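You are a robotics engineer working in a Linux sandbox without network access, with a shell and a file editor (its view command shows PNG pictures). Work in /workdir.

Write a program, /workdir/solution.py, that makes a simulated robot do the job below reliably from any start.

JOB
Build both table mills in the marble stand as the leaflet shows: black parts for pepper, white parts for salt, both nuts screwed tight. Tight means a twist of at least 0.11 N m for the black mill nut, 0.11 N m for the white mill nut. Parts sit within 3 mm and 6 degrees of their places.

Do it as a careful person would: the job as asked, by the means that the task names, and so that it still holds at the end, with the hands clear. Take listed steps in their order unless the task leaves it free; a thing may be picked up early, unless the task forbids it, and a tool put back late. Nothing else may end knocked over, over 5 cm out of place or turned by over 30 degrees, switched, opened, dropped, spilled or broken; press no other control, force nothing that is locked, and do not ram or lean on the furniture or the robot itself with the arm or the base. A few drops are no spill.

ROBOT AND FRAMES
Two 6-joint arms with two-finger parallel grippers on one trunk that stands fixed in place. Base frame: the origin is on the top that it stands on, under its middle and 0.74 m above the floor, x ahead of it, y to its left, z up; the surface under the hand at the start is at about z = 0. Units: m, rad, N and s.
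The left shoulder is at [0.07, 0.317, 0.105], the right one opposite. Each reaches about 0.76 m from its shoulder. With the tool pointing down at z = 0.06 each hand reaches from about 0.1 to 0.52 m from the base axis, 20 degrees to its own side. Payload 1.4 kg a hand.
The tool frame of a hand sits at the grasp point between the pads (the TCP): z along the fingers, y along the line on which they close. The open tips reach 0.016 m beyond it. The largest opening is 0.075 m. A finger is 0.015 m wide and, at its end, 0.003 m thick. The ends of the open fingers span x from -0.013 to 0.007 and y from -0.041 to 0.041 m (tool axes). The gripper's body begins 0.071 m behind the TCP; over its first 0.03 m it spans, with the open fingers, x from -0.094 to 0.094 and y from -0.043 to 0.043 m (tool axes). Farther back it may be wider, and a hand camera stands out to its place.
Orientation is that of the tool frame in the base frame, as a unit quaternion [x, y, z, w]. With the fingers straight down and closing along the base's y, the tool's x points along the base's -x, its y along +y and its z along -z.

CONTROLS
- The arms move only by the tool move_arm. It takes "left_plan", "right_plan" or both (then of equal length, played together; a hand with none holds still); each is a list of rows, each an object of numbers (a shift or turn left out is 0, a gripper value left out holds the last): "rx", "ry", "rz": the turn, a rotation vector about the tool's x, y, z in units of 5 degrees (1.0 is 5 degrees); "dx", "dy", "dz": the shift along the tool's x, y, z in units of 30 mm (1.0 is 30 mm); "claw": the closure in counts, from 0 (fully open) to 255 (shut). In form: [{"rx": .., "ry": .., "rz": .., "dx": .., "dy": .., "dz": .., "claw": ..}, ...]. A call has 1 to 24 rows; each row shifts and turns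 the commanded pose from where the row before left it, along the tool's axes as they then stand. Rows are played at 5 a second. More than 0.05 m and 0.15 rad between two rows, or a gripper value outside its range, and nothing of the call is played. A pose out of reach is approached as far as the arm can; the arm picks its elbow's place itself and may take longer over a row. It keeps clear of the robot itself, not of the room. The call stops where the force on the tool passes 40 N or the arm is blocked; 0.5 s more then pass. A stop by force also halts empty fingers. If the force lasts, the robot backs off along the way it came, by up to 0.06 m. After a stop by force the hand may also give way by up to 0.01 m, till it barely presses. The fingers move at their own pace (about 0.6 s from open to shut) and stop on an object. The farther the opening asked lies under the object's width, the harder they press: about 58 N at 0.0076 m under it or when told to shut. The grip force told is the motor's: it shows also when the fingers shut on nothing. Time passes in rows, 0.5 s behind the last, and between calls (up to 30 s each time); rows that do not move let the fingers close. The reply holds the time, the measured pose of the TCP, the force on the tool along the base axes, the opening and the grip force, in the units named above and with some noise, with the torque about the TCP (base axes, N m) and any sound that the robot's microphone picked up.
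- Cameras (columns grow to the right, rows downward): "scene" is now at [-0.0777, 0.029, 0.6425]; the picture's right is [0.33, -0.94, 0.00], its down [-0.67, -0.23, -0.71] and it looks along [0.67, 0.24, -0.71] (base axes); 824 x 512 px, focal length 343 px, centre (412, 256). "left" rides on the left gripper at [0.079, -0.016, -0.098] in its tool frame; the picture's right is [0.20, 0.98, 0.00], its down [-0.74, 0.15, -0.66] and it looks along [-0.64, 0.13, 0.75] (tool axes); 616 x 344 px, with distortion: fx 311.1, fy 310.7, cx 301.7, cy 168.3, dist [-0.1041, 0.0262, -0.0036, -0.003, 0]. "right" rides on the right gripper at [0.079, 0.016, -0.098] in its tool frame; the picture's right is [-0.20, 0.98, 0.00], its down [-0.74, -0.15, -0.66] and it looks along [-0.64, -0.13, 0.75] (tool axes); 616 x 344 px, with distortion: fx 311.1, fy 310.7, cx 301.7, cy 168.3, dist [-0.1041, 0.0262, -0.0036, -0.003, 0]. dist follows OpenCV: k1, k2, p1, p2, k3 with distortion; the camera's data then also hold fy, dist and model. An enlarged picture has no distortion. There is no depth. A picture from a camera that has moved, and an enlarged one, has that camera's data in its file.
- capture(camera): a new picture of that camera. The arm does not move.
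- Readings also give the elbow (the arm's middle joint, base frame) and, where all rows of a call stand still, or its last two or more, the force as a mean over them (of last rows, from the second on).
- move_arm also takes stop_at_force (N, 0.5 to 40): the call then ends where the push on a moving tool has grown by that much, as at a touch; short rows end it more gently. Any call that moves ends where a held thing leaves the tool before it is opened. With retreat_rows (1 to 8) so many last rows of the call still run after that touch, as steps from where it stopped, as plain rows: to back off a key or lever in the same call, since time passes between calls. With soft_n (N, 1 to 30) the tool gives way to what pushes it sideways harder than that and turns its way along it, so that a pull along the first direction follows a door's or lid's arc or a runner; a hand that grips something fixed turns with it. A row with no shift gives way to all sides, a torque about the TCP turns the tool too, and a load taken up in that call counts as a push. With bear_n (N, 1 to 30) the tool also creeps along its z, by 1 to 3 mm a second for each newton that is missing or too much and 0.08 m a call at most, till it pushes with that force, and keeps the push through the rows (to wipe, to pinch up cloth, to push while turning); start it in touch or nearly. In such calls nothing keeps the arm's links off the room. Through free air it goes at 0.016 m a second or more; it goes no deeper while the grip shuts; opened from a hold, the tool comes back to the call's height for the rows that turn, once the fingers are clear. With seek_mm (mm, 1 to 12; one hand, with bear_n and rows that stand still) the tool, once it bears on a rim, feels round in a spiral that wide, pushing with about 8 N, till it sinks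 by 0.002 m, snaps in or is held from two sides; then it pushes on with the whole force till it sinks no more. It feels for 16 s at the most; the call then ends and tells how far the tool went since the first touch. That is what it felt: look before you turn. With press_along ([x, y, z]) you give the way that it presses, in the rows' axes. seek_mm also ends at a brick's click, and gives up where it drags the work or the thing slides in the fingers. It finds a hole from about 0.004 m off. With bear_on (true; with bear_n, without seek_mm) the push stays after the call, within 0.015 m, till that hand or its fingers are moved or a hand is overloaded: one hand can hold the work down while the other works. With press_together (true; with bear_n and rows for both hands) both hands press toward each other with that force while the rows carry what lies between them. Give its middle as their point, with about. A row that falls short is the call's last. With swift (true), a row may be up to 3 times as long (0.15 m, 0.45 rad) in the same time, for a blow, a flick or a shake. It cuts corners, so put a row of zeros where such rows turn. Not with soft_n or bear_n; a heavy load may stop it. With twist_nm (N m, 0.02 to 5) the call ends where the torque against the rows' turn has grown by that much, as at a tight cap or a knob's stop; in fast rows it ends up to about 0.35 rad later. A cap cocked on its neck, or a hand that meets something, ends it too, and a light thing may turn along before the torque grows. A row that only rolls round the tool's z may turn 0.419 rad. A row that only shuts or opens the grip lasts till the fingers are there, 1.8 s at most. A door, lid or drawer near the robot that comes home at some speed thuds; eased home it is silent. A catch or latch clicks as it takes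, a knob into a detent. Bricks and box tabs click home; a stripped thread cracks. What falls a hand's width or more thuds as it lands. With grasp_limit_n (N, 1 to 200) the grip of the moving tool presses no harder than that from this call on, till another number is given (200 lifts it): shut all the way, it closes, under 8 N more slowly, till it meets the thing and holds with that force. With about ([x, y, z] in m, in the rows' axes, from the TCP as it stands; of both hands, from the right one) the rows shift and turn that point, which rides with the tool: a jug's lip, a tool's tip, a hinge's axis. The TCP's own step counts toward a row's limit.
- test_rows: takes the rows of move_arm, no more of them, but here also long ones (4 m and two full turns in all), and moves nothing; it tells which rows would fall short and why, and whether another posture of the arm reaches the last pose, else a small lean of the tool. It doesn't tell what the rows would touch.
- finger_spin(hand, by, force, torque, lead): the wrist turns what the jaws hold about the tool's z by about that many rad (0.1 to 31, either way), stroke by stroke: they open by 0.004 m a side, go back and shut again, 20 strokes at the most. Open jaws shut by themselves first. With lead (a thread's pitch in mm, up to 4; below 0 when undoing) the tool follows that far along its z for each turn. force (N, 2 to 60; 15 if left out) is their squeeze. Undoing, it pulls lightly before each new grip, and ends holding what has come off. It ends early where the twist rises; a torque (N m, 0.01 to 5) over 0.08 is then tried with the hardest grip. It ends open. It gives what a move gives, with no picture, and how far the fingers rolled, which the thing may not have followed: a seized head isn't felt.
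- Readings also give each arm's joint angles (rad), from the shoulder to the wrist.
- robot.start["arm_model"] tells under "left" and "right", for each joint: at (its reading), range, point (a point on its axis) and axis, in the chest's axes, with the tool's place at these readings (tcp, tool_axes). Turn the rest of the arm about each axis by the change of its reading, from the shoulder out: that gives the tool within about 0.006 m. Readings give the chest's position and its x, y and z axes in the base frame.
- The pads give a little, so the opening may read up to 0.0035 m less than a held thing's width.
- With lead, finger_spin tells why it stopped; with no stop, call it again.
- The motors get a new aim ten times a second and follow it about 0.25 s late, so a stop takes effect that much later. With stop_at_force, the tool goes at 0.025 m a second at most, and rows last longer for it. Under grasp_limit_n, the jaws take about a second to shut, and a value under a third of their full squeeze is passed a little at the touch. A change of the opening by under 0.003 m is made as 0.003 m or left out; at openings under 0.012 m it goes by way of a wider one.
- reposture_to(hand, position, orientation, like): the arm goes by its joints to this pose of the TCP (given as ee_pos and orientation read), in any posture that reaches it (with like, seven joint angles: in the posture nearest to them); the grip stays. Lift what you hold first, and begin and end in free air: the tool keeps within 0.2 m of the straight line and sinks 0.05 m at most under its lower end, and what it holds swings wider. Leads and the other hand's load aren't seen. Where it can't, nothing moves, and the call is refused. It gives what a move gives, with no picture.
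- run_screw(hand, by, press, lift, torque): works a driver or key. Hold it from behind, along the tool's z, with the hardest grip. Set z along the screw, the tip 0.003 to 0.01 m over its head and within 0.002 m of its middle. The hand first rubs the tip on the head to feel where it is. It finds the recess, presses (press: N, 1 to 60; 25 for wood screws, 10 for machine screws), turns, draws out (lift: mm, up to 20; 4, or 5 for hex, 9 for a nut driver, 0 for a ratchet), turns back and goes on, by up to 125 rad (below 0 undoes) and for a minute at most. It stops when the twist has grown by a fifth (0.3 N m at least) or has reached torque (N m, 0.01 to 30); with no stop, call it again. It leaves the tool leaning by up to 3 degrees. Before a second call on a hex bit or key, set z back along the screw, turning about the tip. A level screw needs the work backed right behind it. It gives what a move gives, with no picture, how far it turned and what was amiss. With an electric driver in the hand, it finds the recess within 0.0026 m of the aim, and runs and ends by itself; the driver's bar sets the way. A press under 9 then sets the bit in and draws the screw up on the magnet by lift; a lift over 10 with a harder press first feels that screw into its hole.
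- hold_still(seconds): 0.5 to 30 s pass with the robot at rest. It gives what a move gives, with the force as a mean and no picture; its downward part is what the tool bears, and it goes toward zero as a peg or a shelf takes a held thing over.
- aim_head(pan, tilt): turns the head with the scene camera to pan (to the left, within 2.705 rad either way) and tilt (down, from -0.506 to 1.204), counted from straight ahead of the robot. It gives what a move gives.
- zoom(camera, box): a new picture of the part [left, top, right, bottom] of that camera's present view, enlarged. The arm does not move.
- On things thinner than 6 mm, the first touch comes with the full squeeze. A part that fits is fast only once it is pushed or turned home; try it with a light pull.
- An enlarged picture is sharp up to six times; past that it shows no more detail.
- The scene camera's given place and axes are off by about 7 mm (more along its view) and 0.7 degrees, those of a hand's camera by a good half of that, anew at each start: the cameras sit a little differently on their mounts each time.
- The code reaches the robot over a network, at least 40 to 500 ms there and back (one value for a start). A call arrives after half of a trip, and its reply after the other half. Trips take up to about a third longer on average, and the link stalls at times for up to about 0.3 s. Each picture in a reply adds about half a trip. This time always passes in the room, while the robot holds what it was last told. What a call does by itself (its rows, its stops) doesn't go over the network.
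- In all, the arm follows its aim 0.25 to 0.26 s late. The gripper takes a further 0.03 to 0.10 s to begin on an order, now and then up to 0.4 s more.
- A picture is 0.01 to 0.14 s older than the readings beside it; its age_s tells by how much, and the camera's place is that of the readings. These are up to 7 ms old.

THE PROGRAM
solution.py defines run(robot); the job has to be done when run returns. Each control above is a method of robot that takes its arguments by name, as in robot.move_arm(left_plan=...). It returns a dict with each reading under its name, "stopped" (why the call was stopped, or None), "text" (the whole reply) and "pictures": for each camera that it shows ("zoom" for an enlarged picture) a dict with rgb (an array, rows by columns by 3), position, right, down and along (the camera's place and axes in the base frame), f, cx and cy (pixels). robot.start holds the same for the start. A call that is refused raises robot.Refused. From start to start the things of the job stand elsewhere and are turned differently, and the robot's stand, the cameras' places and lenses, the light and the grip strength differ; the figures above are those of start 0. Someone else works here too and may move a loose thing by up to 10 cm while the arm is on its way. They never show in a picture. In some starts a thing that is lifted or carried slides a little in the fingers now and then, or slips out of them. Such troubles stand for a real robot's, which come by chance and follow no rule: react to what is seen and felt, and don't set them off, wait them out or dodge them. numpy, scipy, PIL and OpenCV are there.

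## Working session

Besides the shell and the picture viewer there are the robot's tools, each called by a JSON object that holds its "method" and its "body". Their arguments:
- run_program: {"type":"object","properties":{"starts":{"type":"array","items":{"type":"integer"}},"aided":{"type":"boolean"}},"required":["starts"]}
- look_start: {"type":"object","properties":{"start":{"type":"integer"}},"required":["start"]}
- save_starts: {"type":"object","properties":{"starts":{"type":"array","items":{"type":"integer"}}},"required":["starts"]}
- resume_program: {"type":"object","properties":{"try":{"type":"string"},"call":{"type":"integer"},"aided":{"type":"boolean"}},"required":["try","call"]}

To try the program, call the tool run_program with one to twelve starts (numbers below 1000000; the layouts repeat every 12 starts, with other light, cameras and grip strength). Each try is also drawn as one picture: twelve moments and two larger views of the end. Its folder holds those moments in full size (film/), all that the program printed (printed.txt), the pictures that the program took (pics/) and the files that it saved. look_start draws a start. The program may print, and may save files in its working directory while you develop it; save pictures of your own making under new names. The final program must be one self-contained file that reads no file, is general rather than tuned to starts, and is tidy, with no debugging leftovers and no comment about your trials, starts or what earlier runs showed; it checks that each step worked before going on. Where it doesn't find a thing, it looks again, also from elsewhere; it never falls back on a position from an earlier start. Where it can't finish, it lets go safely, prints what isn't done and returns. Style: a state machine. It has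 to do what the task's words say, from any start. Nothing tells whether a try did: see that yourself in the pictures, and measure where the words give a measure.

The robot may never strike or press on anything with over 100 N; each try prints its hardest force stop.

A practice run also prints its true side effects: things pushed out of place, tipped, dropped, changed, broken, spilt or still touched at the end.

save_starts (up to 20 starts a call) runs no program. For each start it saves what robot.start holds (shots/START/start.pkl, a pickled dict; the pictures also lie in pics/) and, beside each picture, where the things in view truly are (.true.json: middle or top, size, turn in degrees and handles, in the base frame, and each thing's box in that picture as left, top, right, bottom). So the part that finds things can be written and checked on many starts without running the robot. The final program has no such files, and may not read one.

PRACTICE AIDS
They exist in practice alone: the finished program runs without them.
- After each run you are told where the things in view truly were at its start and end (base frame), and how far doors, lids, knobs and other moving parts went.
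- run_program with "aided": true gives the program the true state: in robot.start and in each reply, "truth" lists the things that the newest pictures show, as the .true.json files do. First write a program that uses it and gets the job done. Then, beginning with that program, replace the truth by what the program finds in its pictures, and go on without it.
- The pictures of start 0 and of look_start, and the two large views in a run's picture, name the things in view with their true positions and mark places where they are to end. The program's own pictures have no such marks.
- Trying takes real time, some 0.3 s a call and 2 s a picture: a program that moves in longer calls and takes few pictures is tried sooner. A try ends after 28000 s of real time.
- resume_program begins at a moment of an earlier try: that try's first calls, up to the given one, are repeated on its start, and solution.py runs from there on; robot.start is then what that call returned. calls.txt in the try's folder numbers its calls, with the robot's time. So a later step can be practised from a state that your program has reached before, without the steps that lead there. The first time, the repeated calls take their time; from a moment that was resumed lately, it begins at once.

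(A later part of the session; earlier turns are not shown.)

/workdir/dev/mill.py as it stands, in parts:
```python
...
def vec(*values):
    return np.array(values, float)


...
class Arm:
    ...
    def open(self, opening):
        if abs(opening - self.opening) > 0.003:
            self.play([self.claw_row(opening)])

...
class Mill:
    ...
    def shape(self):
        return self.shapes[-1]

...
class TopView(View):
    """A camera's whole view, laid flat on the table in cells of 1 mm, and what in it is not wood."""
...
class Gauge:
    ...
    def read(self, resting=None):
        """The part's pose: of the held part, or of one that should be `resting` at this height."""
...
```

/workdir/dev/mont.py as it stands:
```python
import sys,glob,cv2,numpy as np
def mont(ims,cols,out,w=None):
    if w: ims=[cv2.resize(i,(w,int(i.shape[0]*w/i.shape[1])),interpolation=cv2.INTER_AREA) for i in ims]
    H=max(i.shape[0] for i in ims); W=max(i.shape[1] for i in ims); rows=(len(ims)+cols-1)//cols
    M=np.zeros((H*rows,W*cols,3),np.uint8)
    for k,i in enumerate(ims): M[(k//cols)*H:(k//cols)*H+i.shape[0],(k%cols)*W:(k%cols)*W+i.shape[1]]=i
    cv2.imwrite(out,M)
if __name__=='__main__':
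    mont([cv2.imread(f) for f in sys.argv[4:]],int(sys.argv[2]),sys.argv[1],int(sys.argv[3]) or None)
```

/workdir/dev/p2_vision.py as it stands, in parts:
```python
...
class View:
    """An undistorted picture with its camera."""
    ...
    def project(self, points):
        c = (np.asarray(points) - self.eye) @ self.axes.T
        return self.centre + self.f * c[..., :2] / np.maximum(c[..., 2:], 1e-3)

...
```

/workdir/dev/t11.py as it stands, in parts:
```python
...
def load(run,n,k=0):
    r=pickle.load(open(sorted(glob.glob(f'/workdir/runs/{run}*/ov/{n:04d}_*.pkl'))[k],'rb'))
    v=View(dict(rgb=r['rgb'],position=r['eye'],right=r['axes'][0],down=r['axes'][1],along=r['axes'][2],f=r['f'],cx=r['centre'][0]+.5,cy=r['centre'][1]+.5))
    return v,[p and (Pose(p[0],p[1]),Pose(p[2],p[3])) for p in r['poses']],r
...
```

View /tmp/a.png

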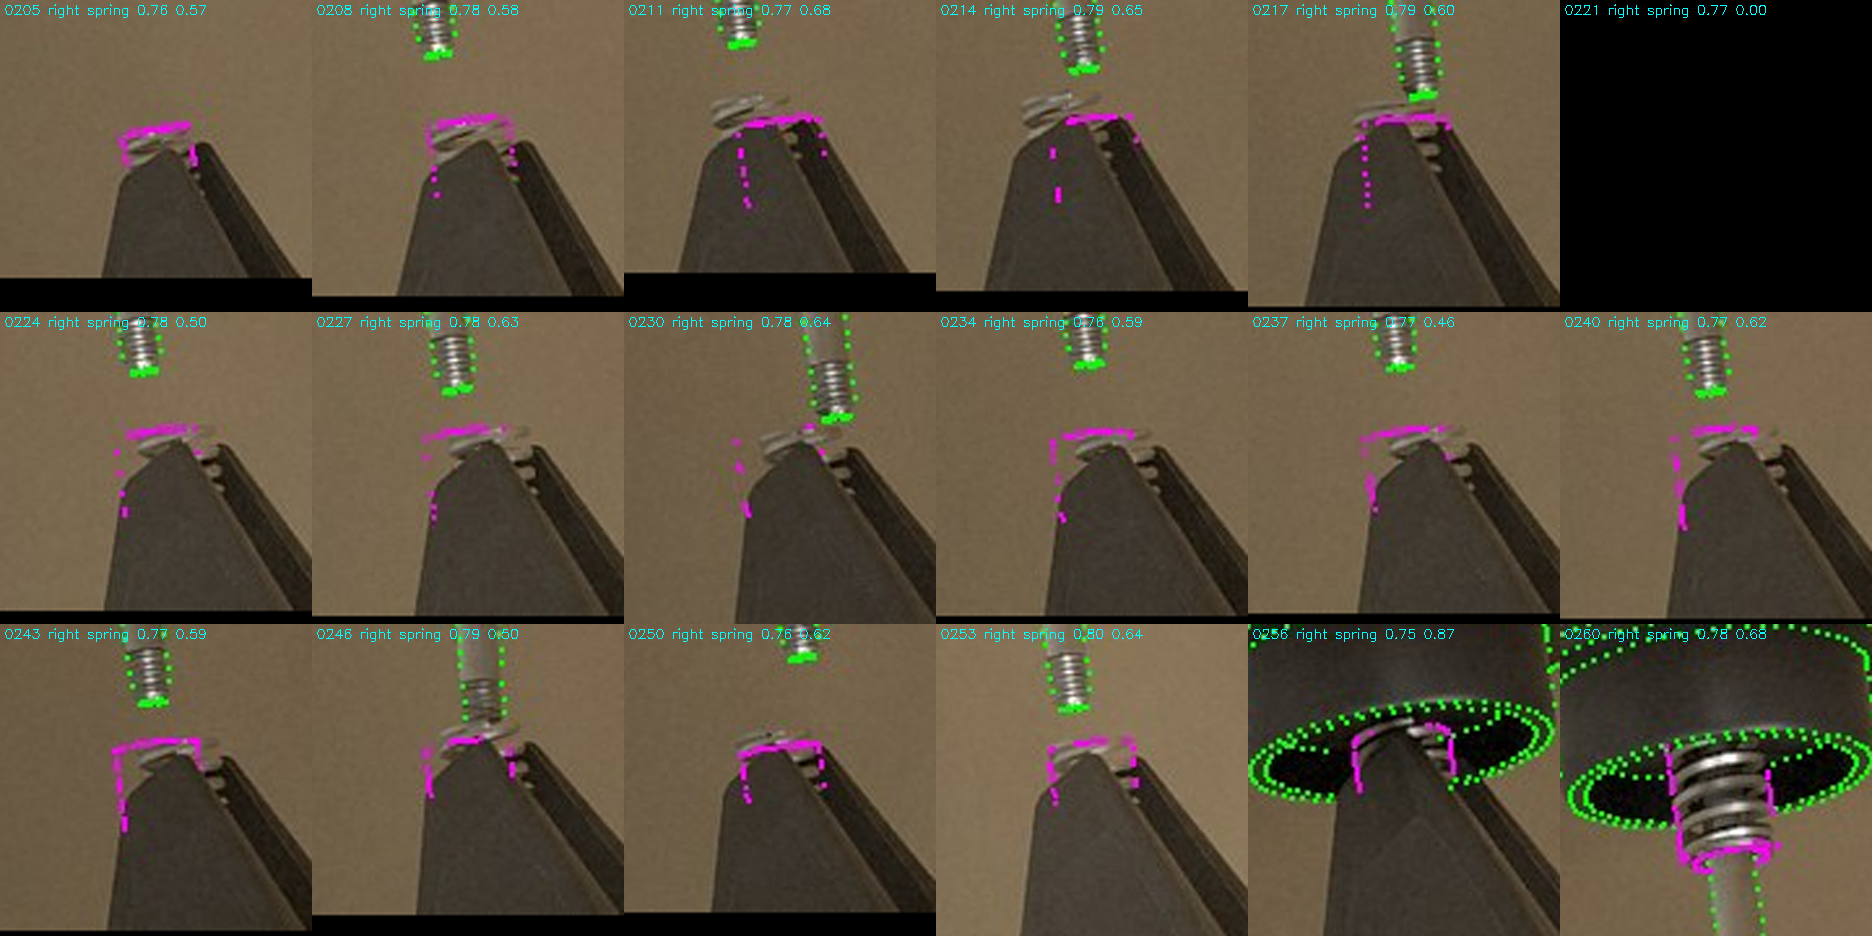

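```bash
cd /workdir/runs/015_start0; ls; ls pics | wc -l; ls pics | sed -n 330,360p | tr '\n' ' '; sed -n 262,300p calls.txt | cut -c1-170; du -sh .
```

```text
calls.txt
film
film.png
ov
pics
printed.txt
snap
solution.py
4134
1112_zoom.png 1113_zoom.json 1113_zoom.png 1114_zoom.json 1114_zoom.png 1115_zoom.json 1115_zoom.png 1116_zoom.json 1116_zoom.png 1117_zoom.json 1117_zoom.png 1118_zoom.json 1118_zoom.png 1119_zoom.json 1119_zoom.png 111_zoom.json 111_zoom.png 1122_zoom.json 1122_zoom.png 1123_zoom.json 1123_zoom.png 1124_zoom.json 1124_zoom.png 1125_zoom.json 1125_zoom.png 1126_zoom.json 1126_zoom.png 1127_zoom.json 1127_zoom.png 1130_zoom.json 1130_zoom.png 262 239.4 s move_arm
263 239.5 s zoom
264 244.1 s move_arm
265 244.1 s zoom
266 244.3 s zoom
267 246.4 s move_arm
268 246.5 s zoom
269 248.6 s move_arm
270 252.9 s move_arm
271 253.0 s zoom
272 253.1 s zoom
273 253.3 s zoom
274 253.4 s zoom
275 253.6 s zoom
276 253.7 s zoom
277 253.9 s zoom
278 254.0 s zoom
279 254.2 s zoom
280 256.1 s zoom
281 256.4 s zoom
282 256.9 s zoom
283 257.5 s zoom
284 258.2 s zoom
285 258.6 s zoom
286 258.9 s zoom
287 259.4 s zoom
288 259.8 s zoom
289 260.3 s zoom
290 260.8 s zoom
291 261.3 s zoom
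292 261.7 s zoom
293 263.0 s move_arm
294 268.1 s move_arm
295 268.2 s zoom
296 268.4 s zoom
297 268.5 s zoom
298 268.7 s zoom
299 274.4 s move_arm
300 274.6 s zoom
20G	.
```

```bash
cd /workdir/runs/015_start0; rm -rf snap ../014_start0/snap; du -sh .; cd /workdir/dev; python - <<'EOF'
import cv2,numpy as np
from mont import mont
R='/workdir/runs/015_start0/pics/'
mont([cv2.imread(R+f'{n:03d}_zoom.png') for n in (265,268,272,273,292,263)],3,'/tmp/a.png',w=660)
EOF
```

```text
714M	.[ WARN:0@0.023] global loadsave.cpp:275 findDecoder imread_('/workdir/runs/015_start0/pics/272_zoom.png'): can't open/read file: check file path/integrity
[ WARN:0@0.030] global loadsave.cpp:275 findDecoder imread_('/workdir/runs/015_start0/pics/292_zoom.png'): can't open/read file: check file path/integrity
[ WARN:0@0.030] global loadsave.cpp:275 findDecoder imread_('/workdir/runs/015_start0/pics/263_zoom.png'): can't open/read file: check file path/integrity
Traceback (most recent call last):
  File "<stdin>", line 4, in <module>
  File "/workdir/dev/mont.py", line 3, in mont
    if w: ims=[cv2.resize(i,(w,int(i.shape[0]*w/i.shape[1])),interpolation=cv2.INTER_AREA) for i in ims]
                                   ^^^^^^^
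AttributeError: 'NoneType' object has no attribute 'shape'
```

View /tmp/a.png

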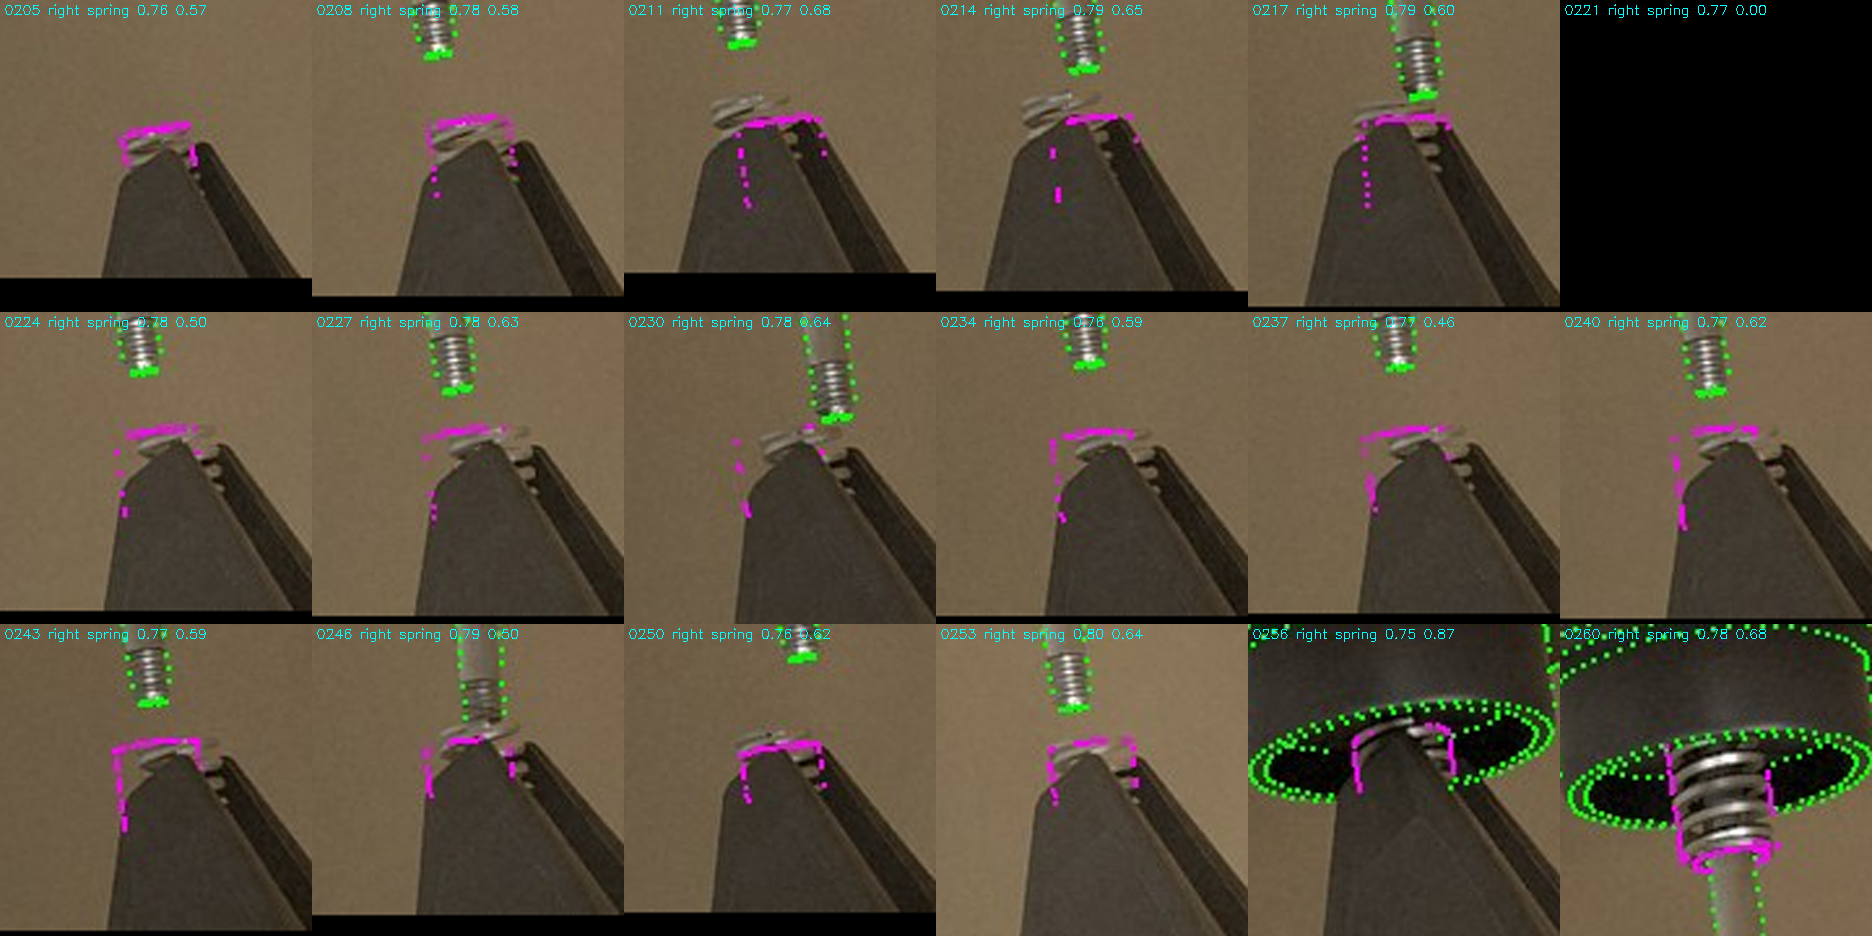

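```bash
cd /workdir/dev; cat > pics.py <<'EOF'
"""pics.py RUN cols width calls... : raw pictures by call number"""
import sys,glob,cv2,os,numpy as np
from mont import mont
def picfile(run,n):
    R=glob.glob(f'/workdir/runs/{run}*')[0]
    F=sorted(glob.glob(R+'/pics/*.png'),key=lambda f:int(os.path.basename(f).split('_')[0]))
    return R,F
if __name__=='__main__':
    R,F=picfile(sys.argv[1],0)
    L=[l.split() for l in open(R+'/calls.txt') if l[0].isdigit()]
    print(L[:16],[os.path.basename(f) for f in F[:16]])
EOF
python pics.py 015
```

```text
[['1', '0.1', 's', 'capture'], ['2', '0.2', 's', 'capture'], ['3', '3.1', 's', 'move_arm'], ['4', '4.7', 's', 'move_arm'], ['5', '4.8', 's', 'zoom'], ['6', '8.5', 's', 'move_arm'], ['7', '8.6', 's', 'zoom'], ['8', '9.8', 's', 'move_arm'], ['9', '11.6', 's', 'move_arm'], ['10', '11.7', 's', 'zoom'], ['11', '14.9', 's', 'move_arm'], ['12', '15.0', 's', 'zoom'], ['13', '16.4', 's', 'aim_head'], ['14', '16.5', 's', 'capture'], ['15', '16.6', 's', 'zoom'], ['16', '17.3', 's', 'zoom']] ['000_scene.png', '000_left.png', '000_right.png', '001_left.png', '002_right.png', '005_zoom.png', '008_zoom.png', '011_zoom.png', '014_zoom.png', '016_scene.png', '017_zoom.png', '018_zoom.png', '019_zoom.png', '020_zoom.png', '021_zoom.png', '022_zoom.png']
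```

```bash
cd /workdir/dev; cat > pics.py <<'EOF'
"""pics.py RUN cols width calls... : raw pictures by call number"""
import sys,glob,cv2,os,json,numpy as np
from mont import mont
def picfiles(run):
    R=glob.glob(f'/workdir/runs/{run}*')[0]
    F=[f for f in sorted(glob.glob(R+'/pics/*.png'),key=lambda f:int(os.path.basename(f).split('_')[0])) if not os.path.basename(f).startswith('000')]
    L=[int(l.split()[0]) for l in open(R+'/calls.txt') if l[0].isdigit() and l.split()[3] in('zoom','capture')]
    return dict(zip(L[::-1],F[::-1]))
if __name__=='__main__':
    P=picfiles(sys.argv[1]); ims=[]
    for a in sys.argv[4:]:
        lo,hi=(a.split('-')*2)[:2]
        for n in range(int(lo),int(hi)+1):
            if n in P:
                im=(255*(cv2.imread(P[n])/255.)**(1/1.3)).astype(np.uint8); cv2.putText(im,str(n),(4,18),0,.7,(255,255,0),2); ims.append(cv2.resize(im,(824,512)) if im.shape[1]==824 else cv2.copyMakeBorder(cv2.resize(im,(824,460)),0,52,0,0,0))
    mont(ims,int(sys.argv[2]),'/tmp/a.png',int(sys.argv[3]) or None)
EOF
python pics.py 015 3 620 265 268 272 273 292 263
```

```text
(no output)
```

View /tmp/a.png

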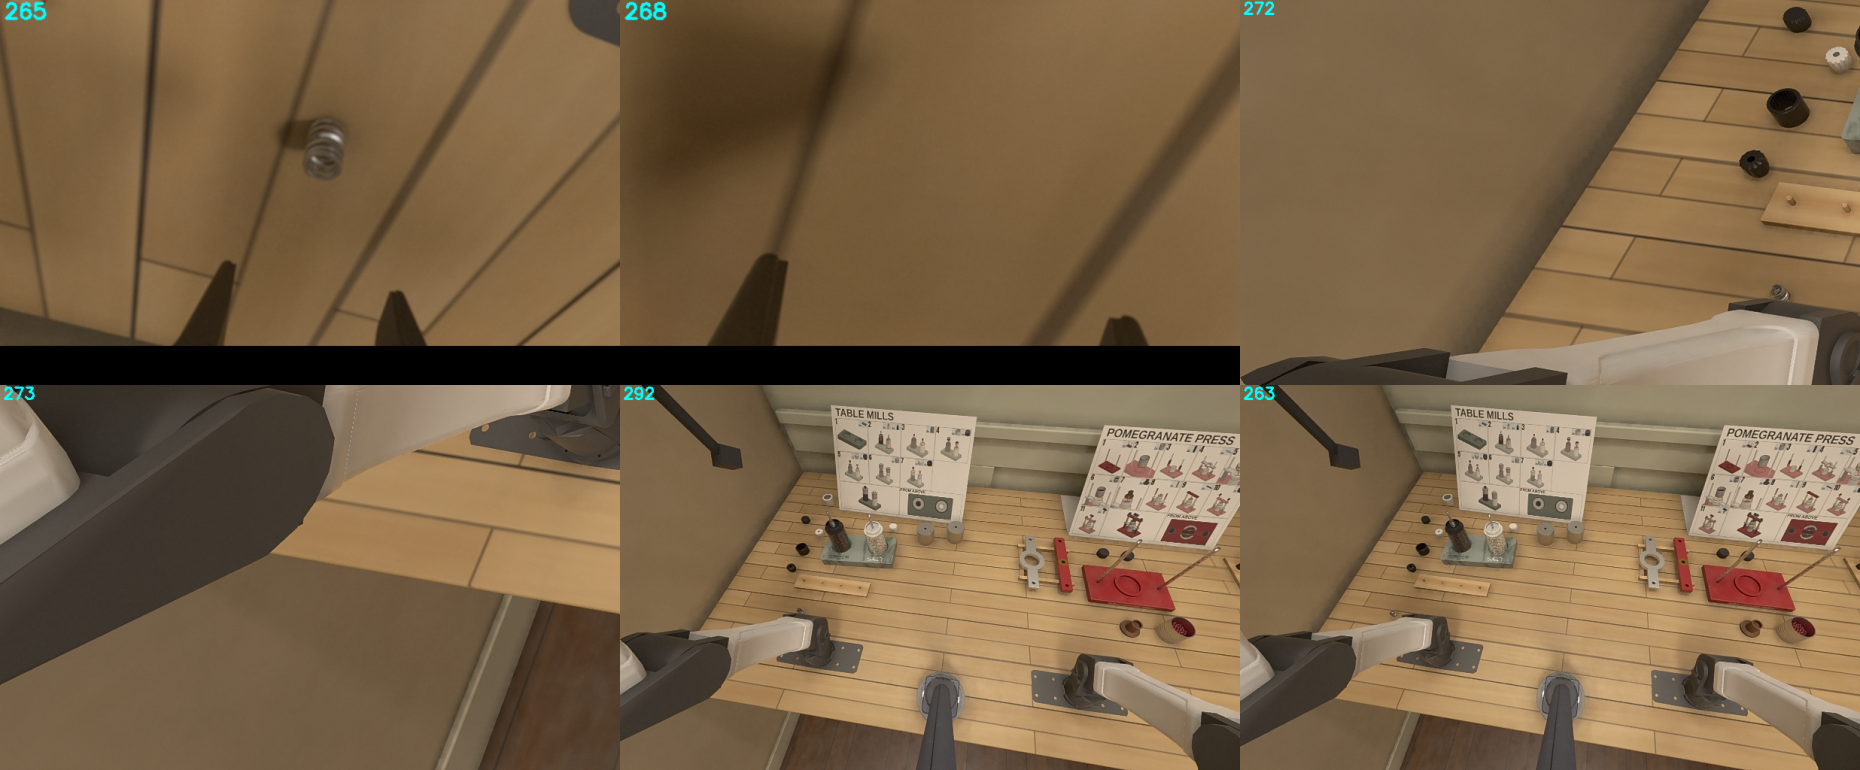

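```bash
cd /workdir/dev; cat > t12.py <<'EOF'
from vt import *
import json,re
from pics import picfiles
P=picfiles('015')
def view(n):
    j=json.load(open(P[n][:-4]+'.json')); j['rgb']=cv2.imread(P[n])[:,:,::-1]; return View(j)
L=[int(m) for m in re.findall(r'\[(\d+) t\d+ cpu\d+\] SEARCH',open('/workdir/runs/015_start0/printed.txt').read())][:31]
class Cam:
    def __init__(s,ns): s.V=[view(n) for n in ns]; s.whole=s.V[0]; s.k=-1
    def enlarge(s,*a): s.k+=1; return s.V[s.k]
ims=[]
for a,b in zip(L,L[1:]):
    ns=[n for n in range(a+1,b+1) if n in P]
    if len(ns)<5: continue
    top=TopView(Cam(ns[:4]),2); u=top.project(vec(.155,.39,.008)).astype(int)
    print(a,ns,top.eye,top.seen[u[1],u[0]])
    if top.seen[u[1],u[0]]:
        c=lambda im: cv2.resize(im[u[1]-100:u[1]+100,u[0]-100:u[0]+100],None,fx=2,fy=2)
        im=c(np.clip(top.rgb[:,:,::-1]*1.3,0,255).astype(np.uint8)); cv2.putText(im,str(a),(4,18),0,.7,(255,255,0),2)
        ims+=[im,c(cv2.cvtColor((top.foreign*255).astype(np.uint8),8))]
mont(ims,4,'/tmp/a.png')
EOF
python t12.py
```

```text
292 [295, 296, 297, 298, 300] [0.18 0.41 0.15] False
300 [302, 303, 304, 305, 306, 308] [0.4  0.19 0.19] False
308 [311, 312, 313, 314, 315, 318] [0.23 0.12 0.14] True
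318 [320, 321, 322, 323, 324, 325, 326, 328] [0.39 0.53 0.16] False
328 [330, 331, 332, 333, 335] [0.06 0.42 0.1 ] False
335 [337, 338, 339, 340, 342] [ 0.19 -0.06  0.2 ] False
342 [344, 345, 346, 347, 349] [0.42 0.47 0.12] False
349 [351, 352, 353, 354, 355, 357] [0.38 0.27 0.21] False
357 [359, 360, 361, 362, 363, 364, 365, 367] [0.24 0.56 0.15] False
367 [370, 371, 372, 373, 376] [ 0.23 -0.09  0.14] False
376 [378, 379, 380, 381, 383] [0.46 0.42 0.12] False
383 [385, 386, 387, 388, 390] [0.22 0.4  0.12] False
390 [392, 393, 394, 395, 397] [0.48 0.41 0.12] False
397 [399, 400, 401, 402, 403, 404, 405, 407] [0.4  0.13 0.15] False
407 [409, 410, 411, 412, 414] [ 0.45 -0.18  0.1 ] True
414 [416, 417, 418, 419, 421] [0.53 0.42 0.12] False
421 [423, 424, 425, 426, 428] [0.41 0.4  0.16] False
428 [430, 431, 432, 433, 435] [0.37 0.5  0.15] False
435 [438, 439, 440, 441, 442, 445] [ 0.12 -0.51  0.19] False
445 [447, 448, 449, 450, 452] [0.17 0.4  0.12] False
452 [454, 455, 456, 457, 458, 460] [0.15 0.22 0.18] True
460 [462, 463, 464, 465, 467] [ 0.46 -0.2   0.18] False
467 [469, 470, 471, 472, 473, 475] [0.17 0.46 0.1 ] False
475 [477, 478, 479, 480, 482] [0.37 0.01 0.17] True
482 [484, 485, 486, 487, 489] [ 0.34 -0.04  0.14] True
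489 [491, 492, 493, 494, 495, 496, 497, 499] [0.3  0.53 0.15] False
499 [501, 502, 503, 504, 506] [0.27 0.07 0.16] False
506 [508, 509, 510, 511, 512, 513, 515] [0.45 0.39 0.15] False
515 [517, 518, 519, 520, 522] [0.15 0.35 0.19] True
```

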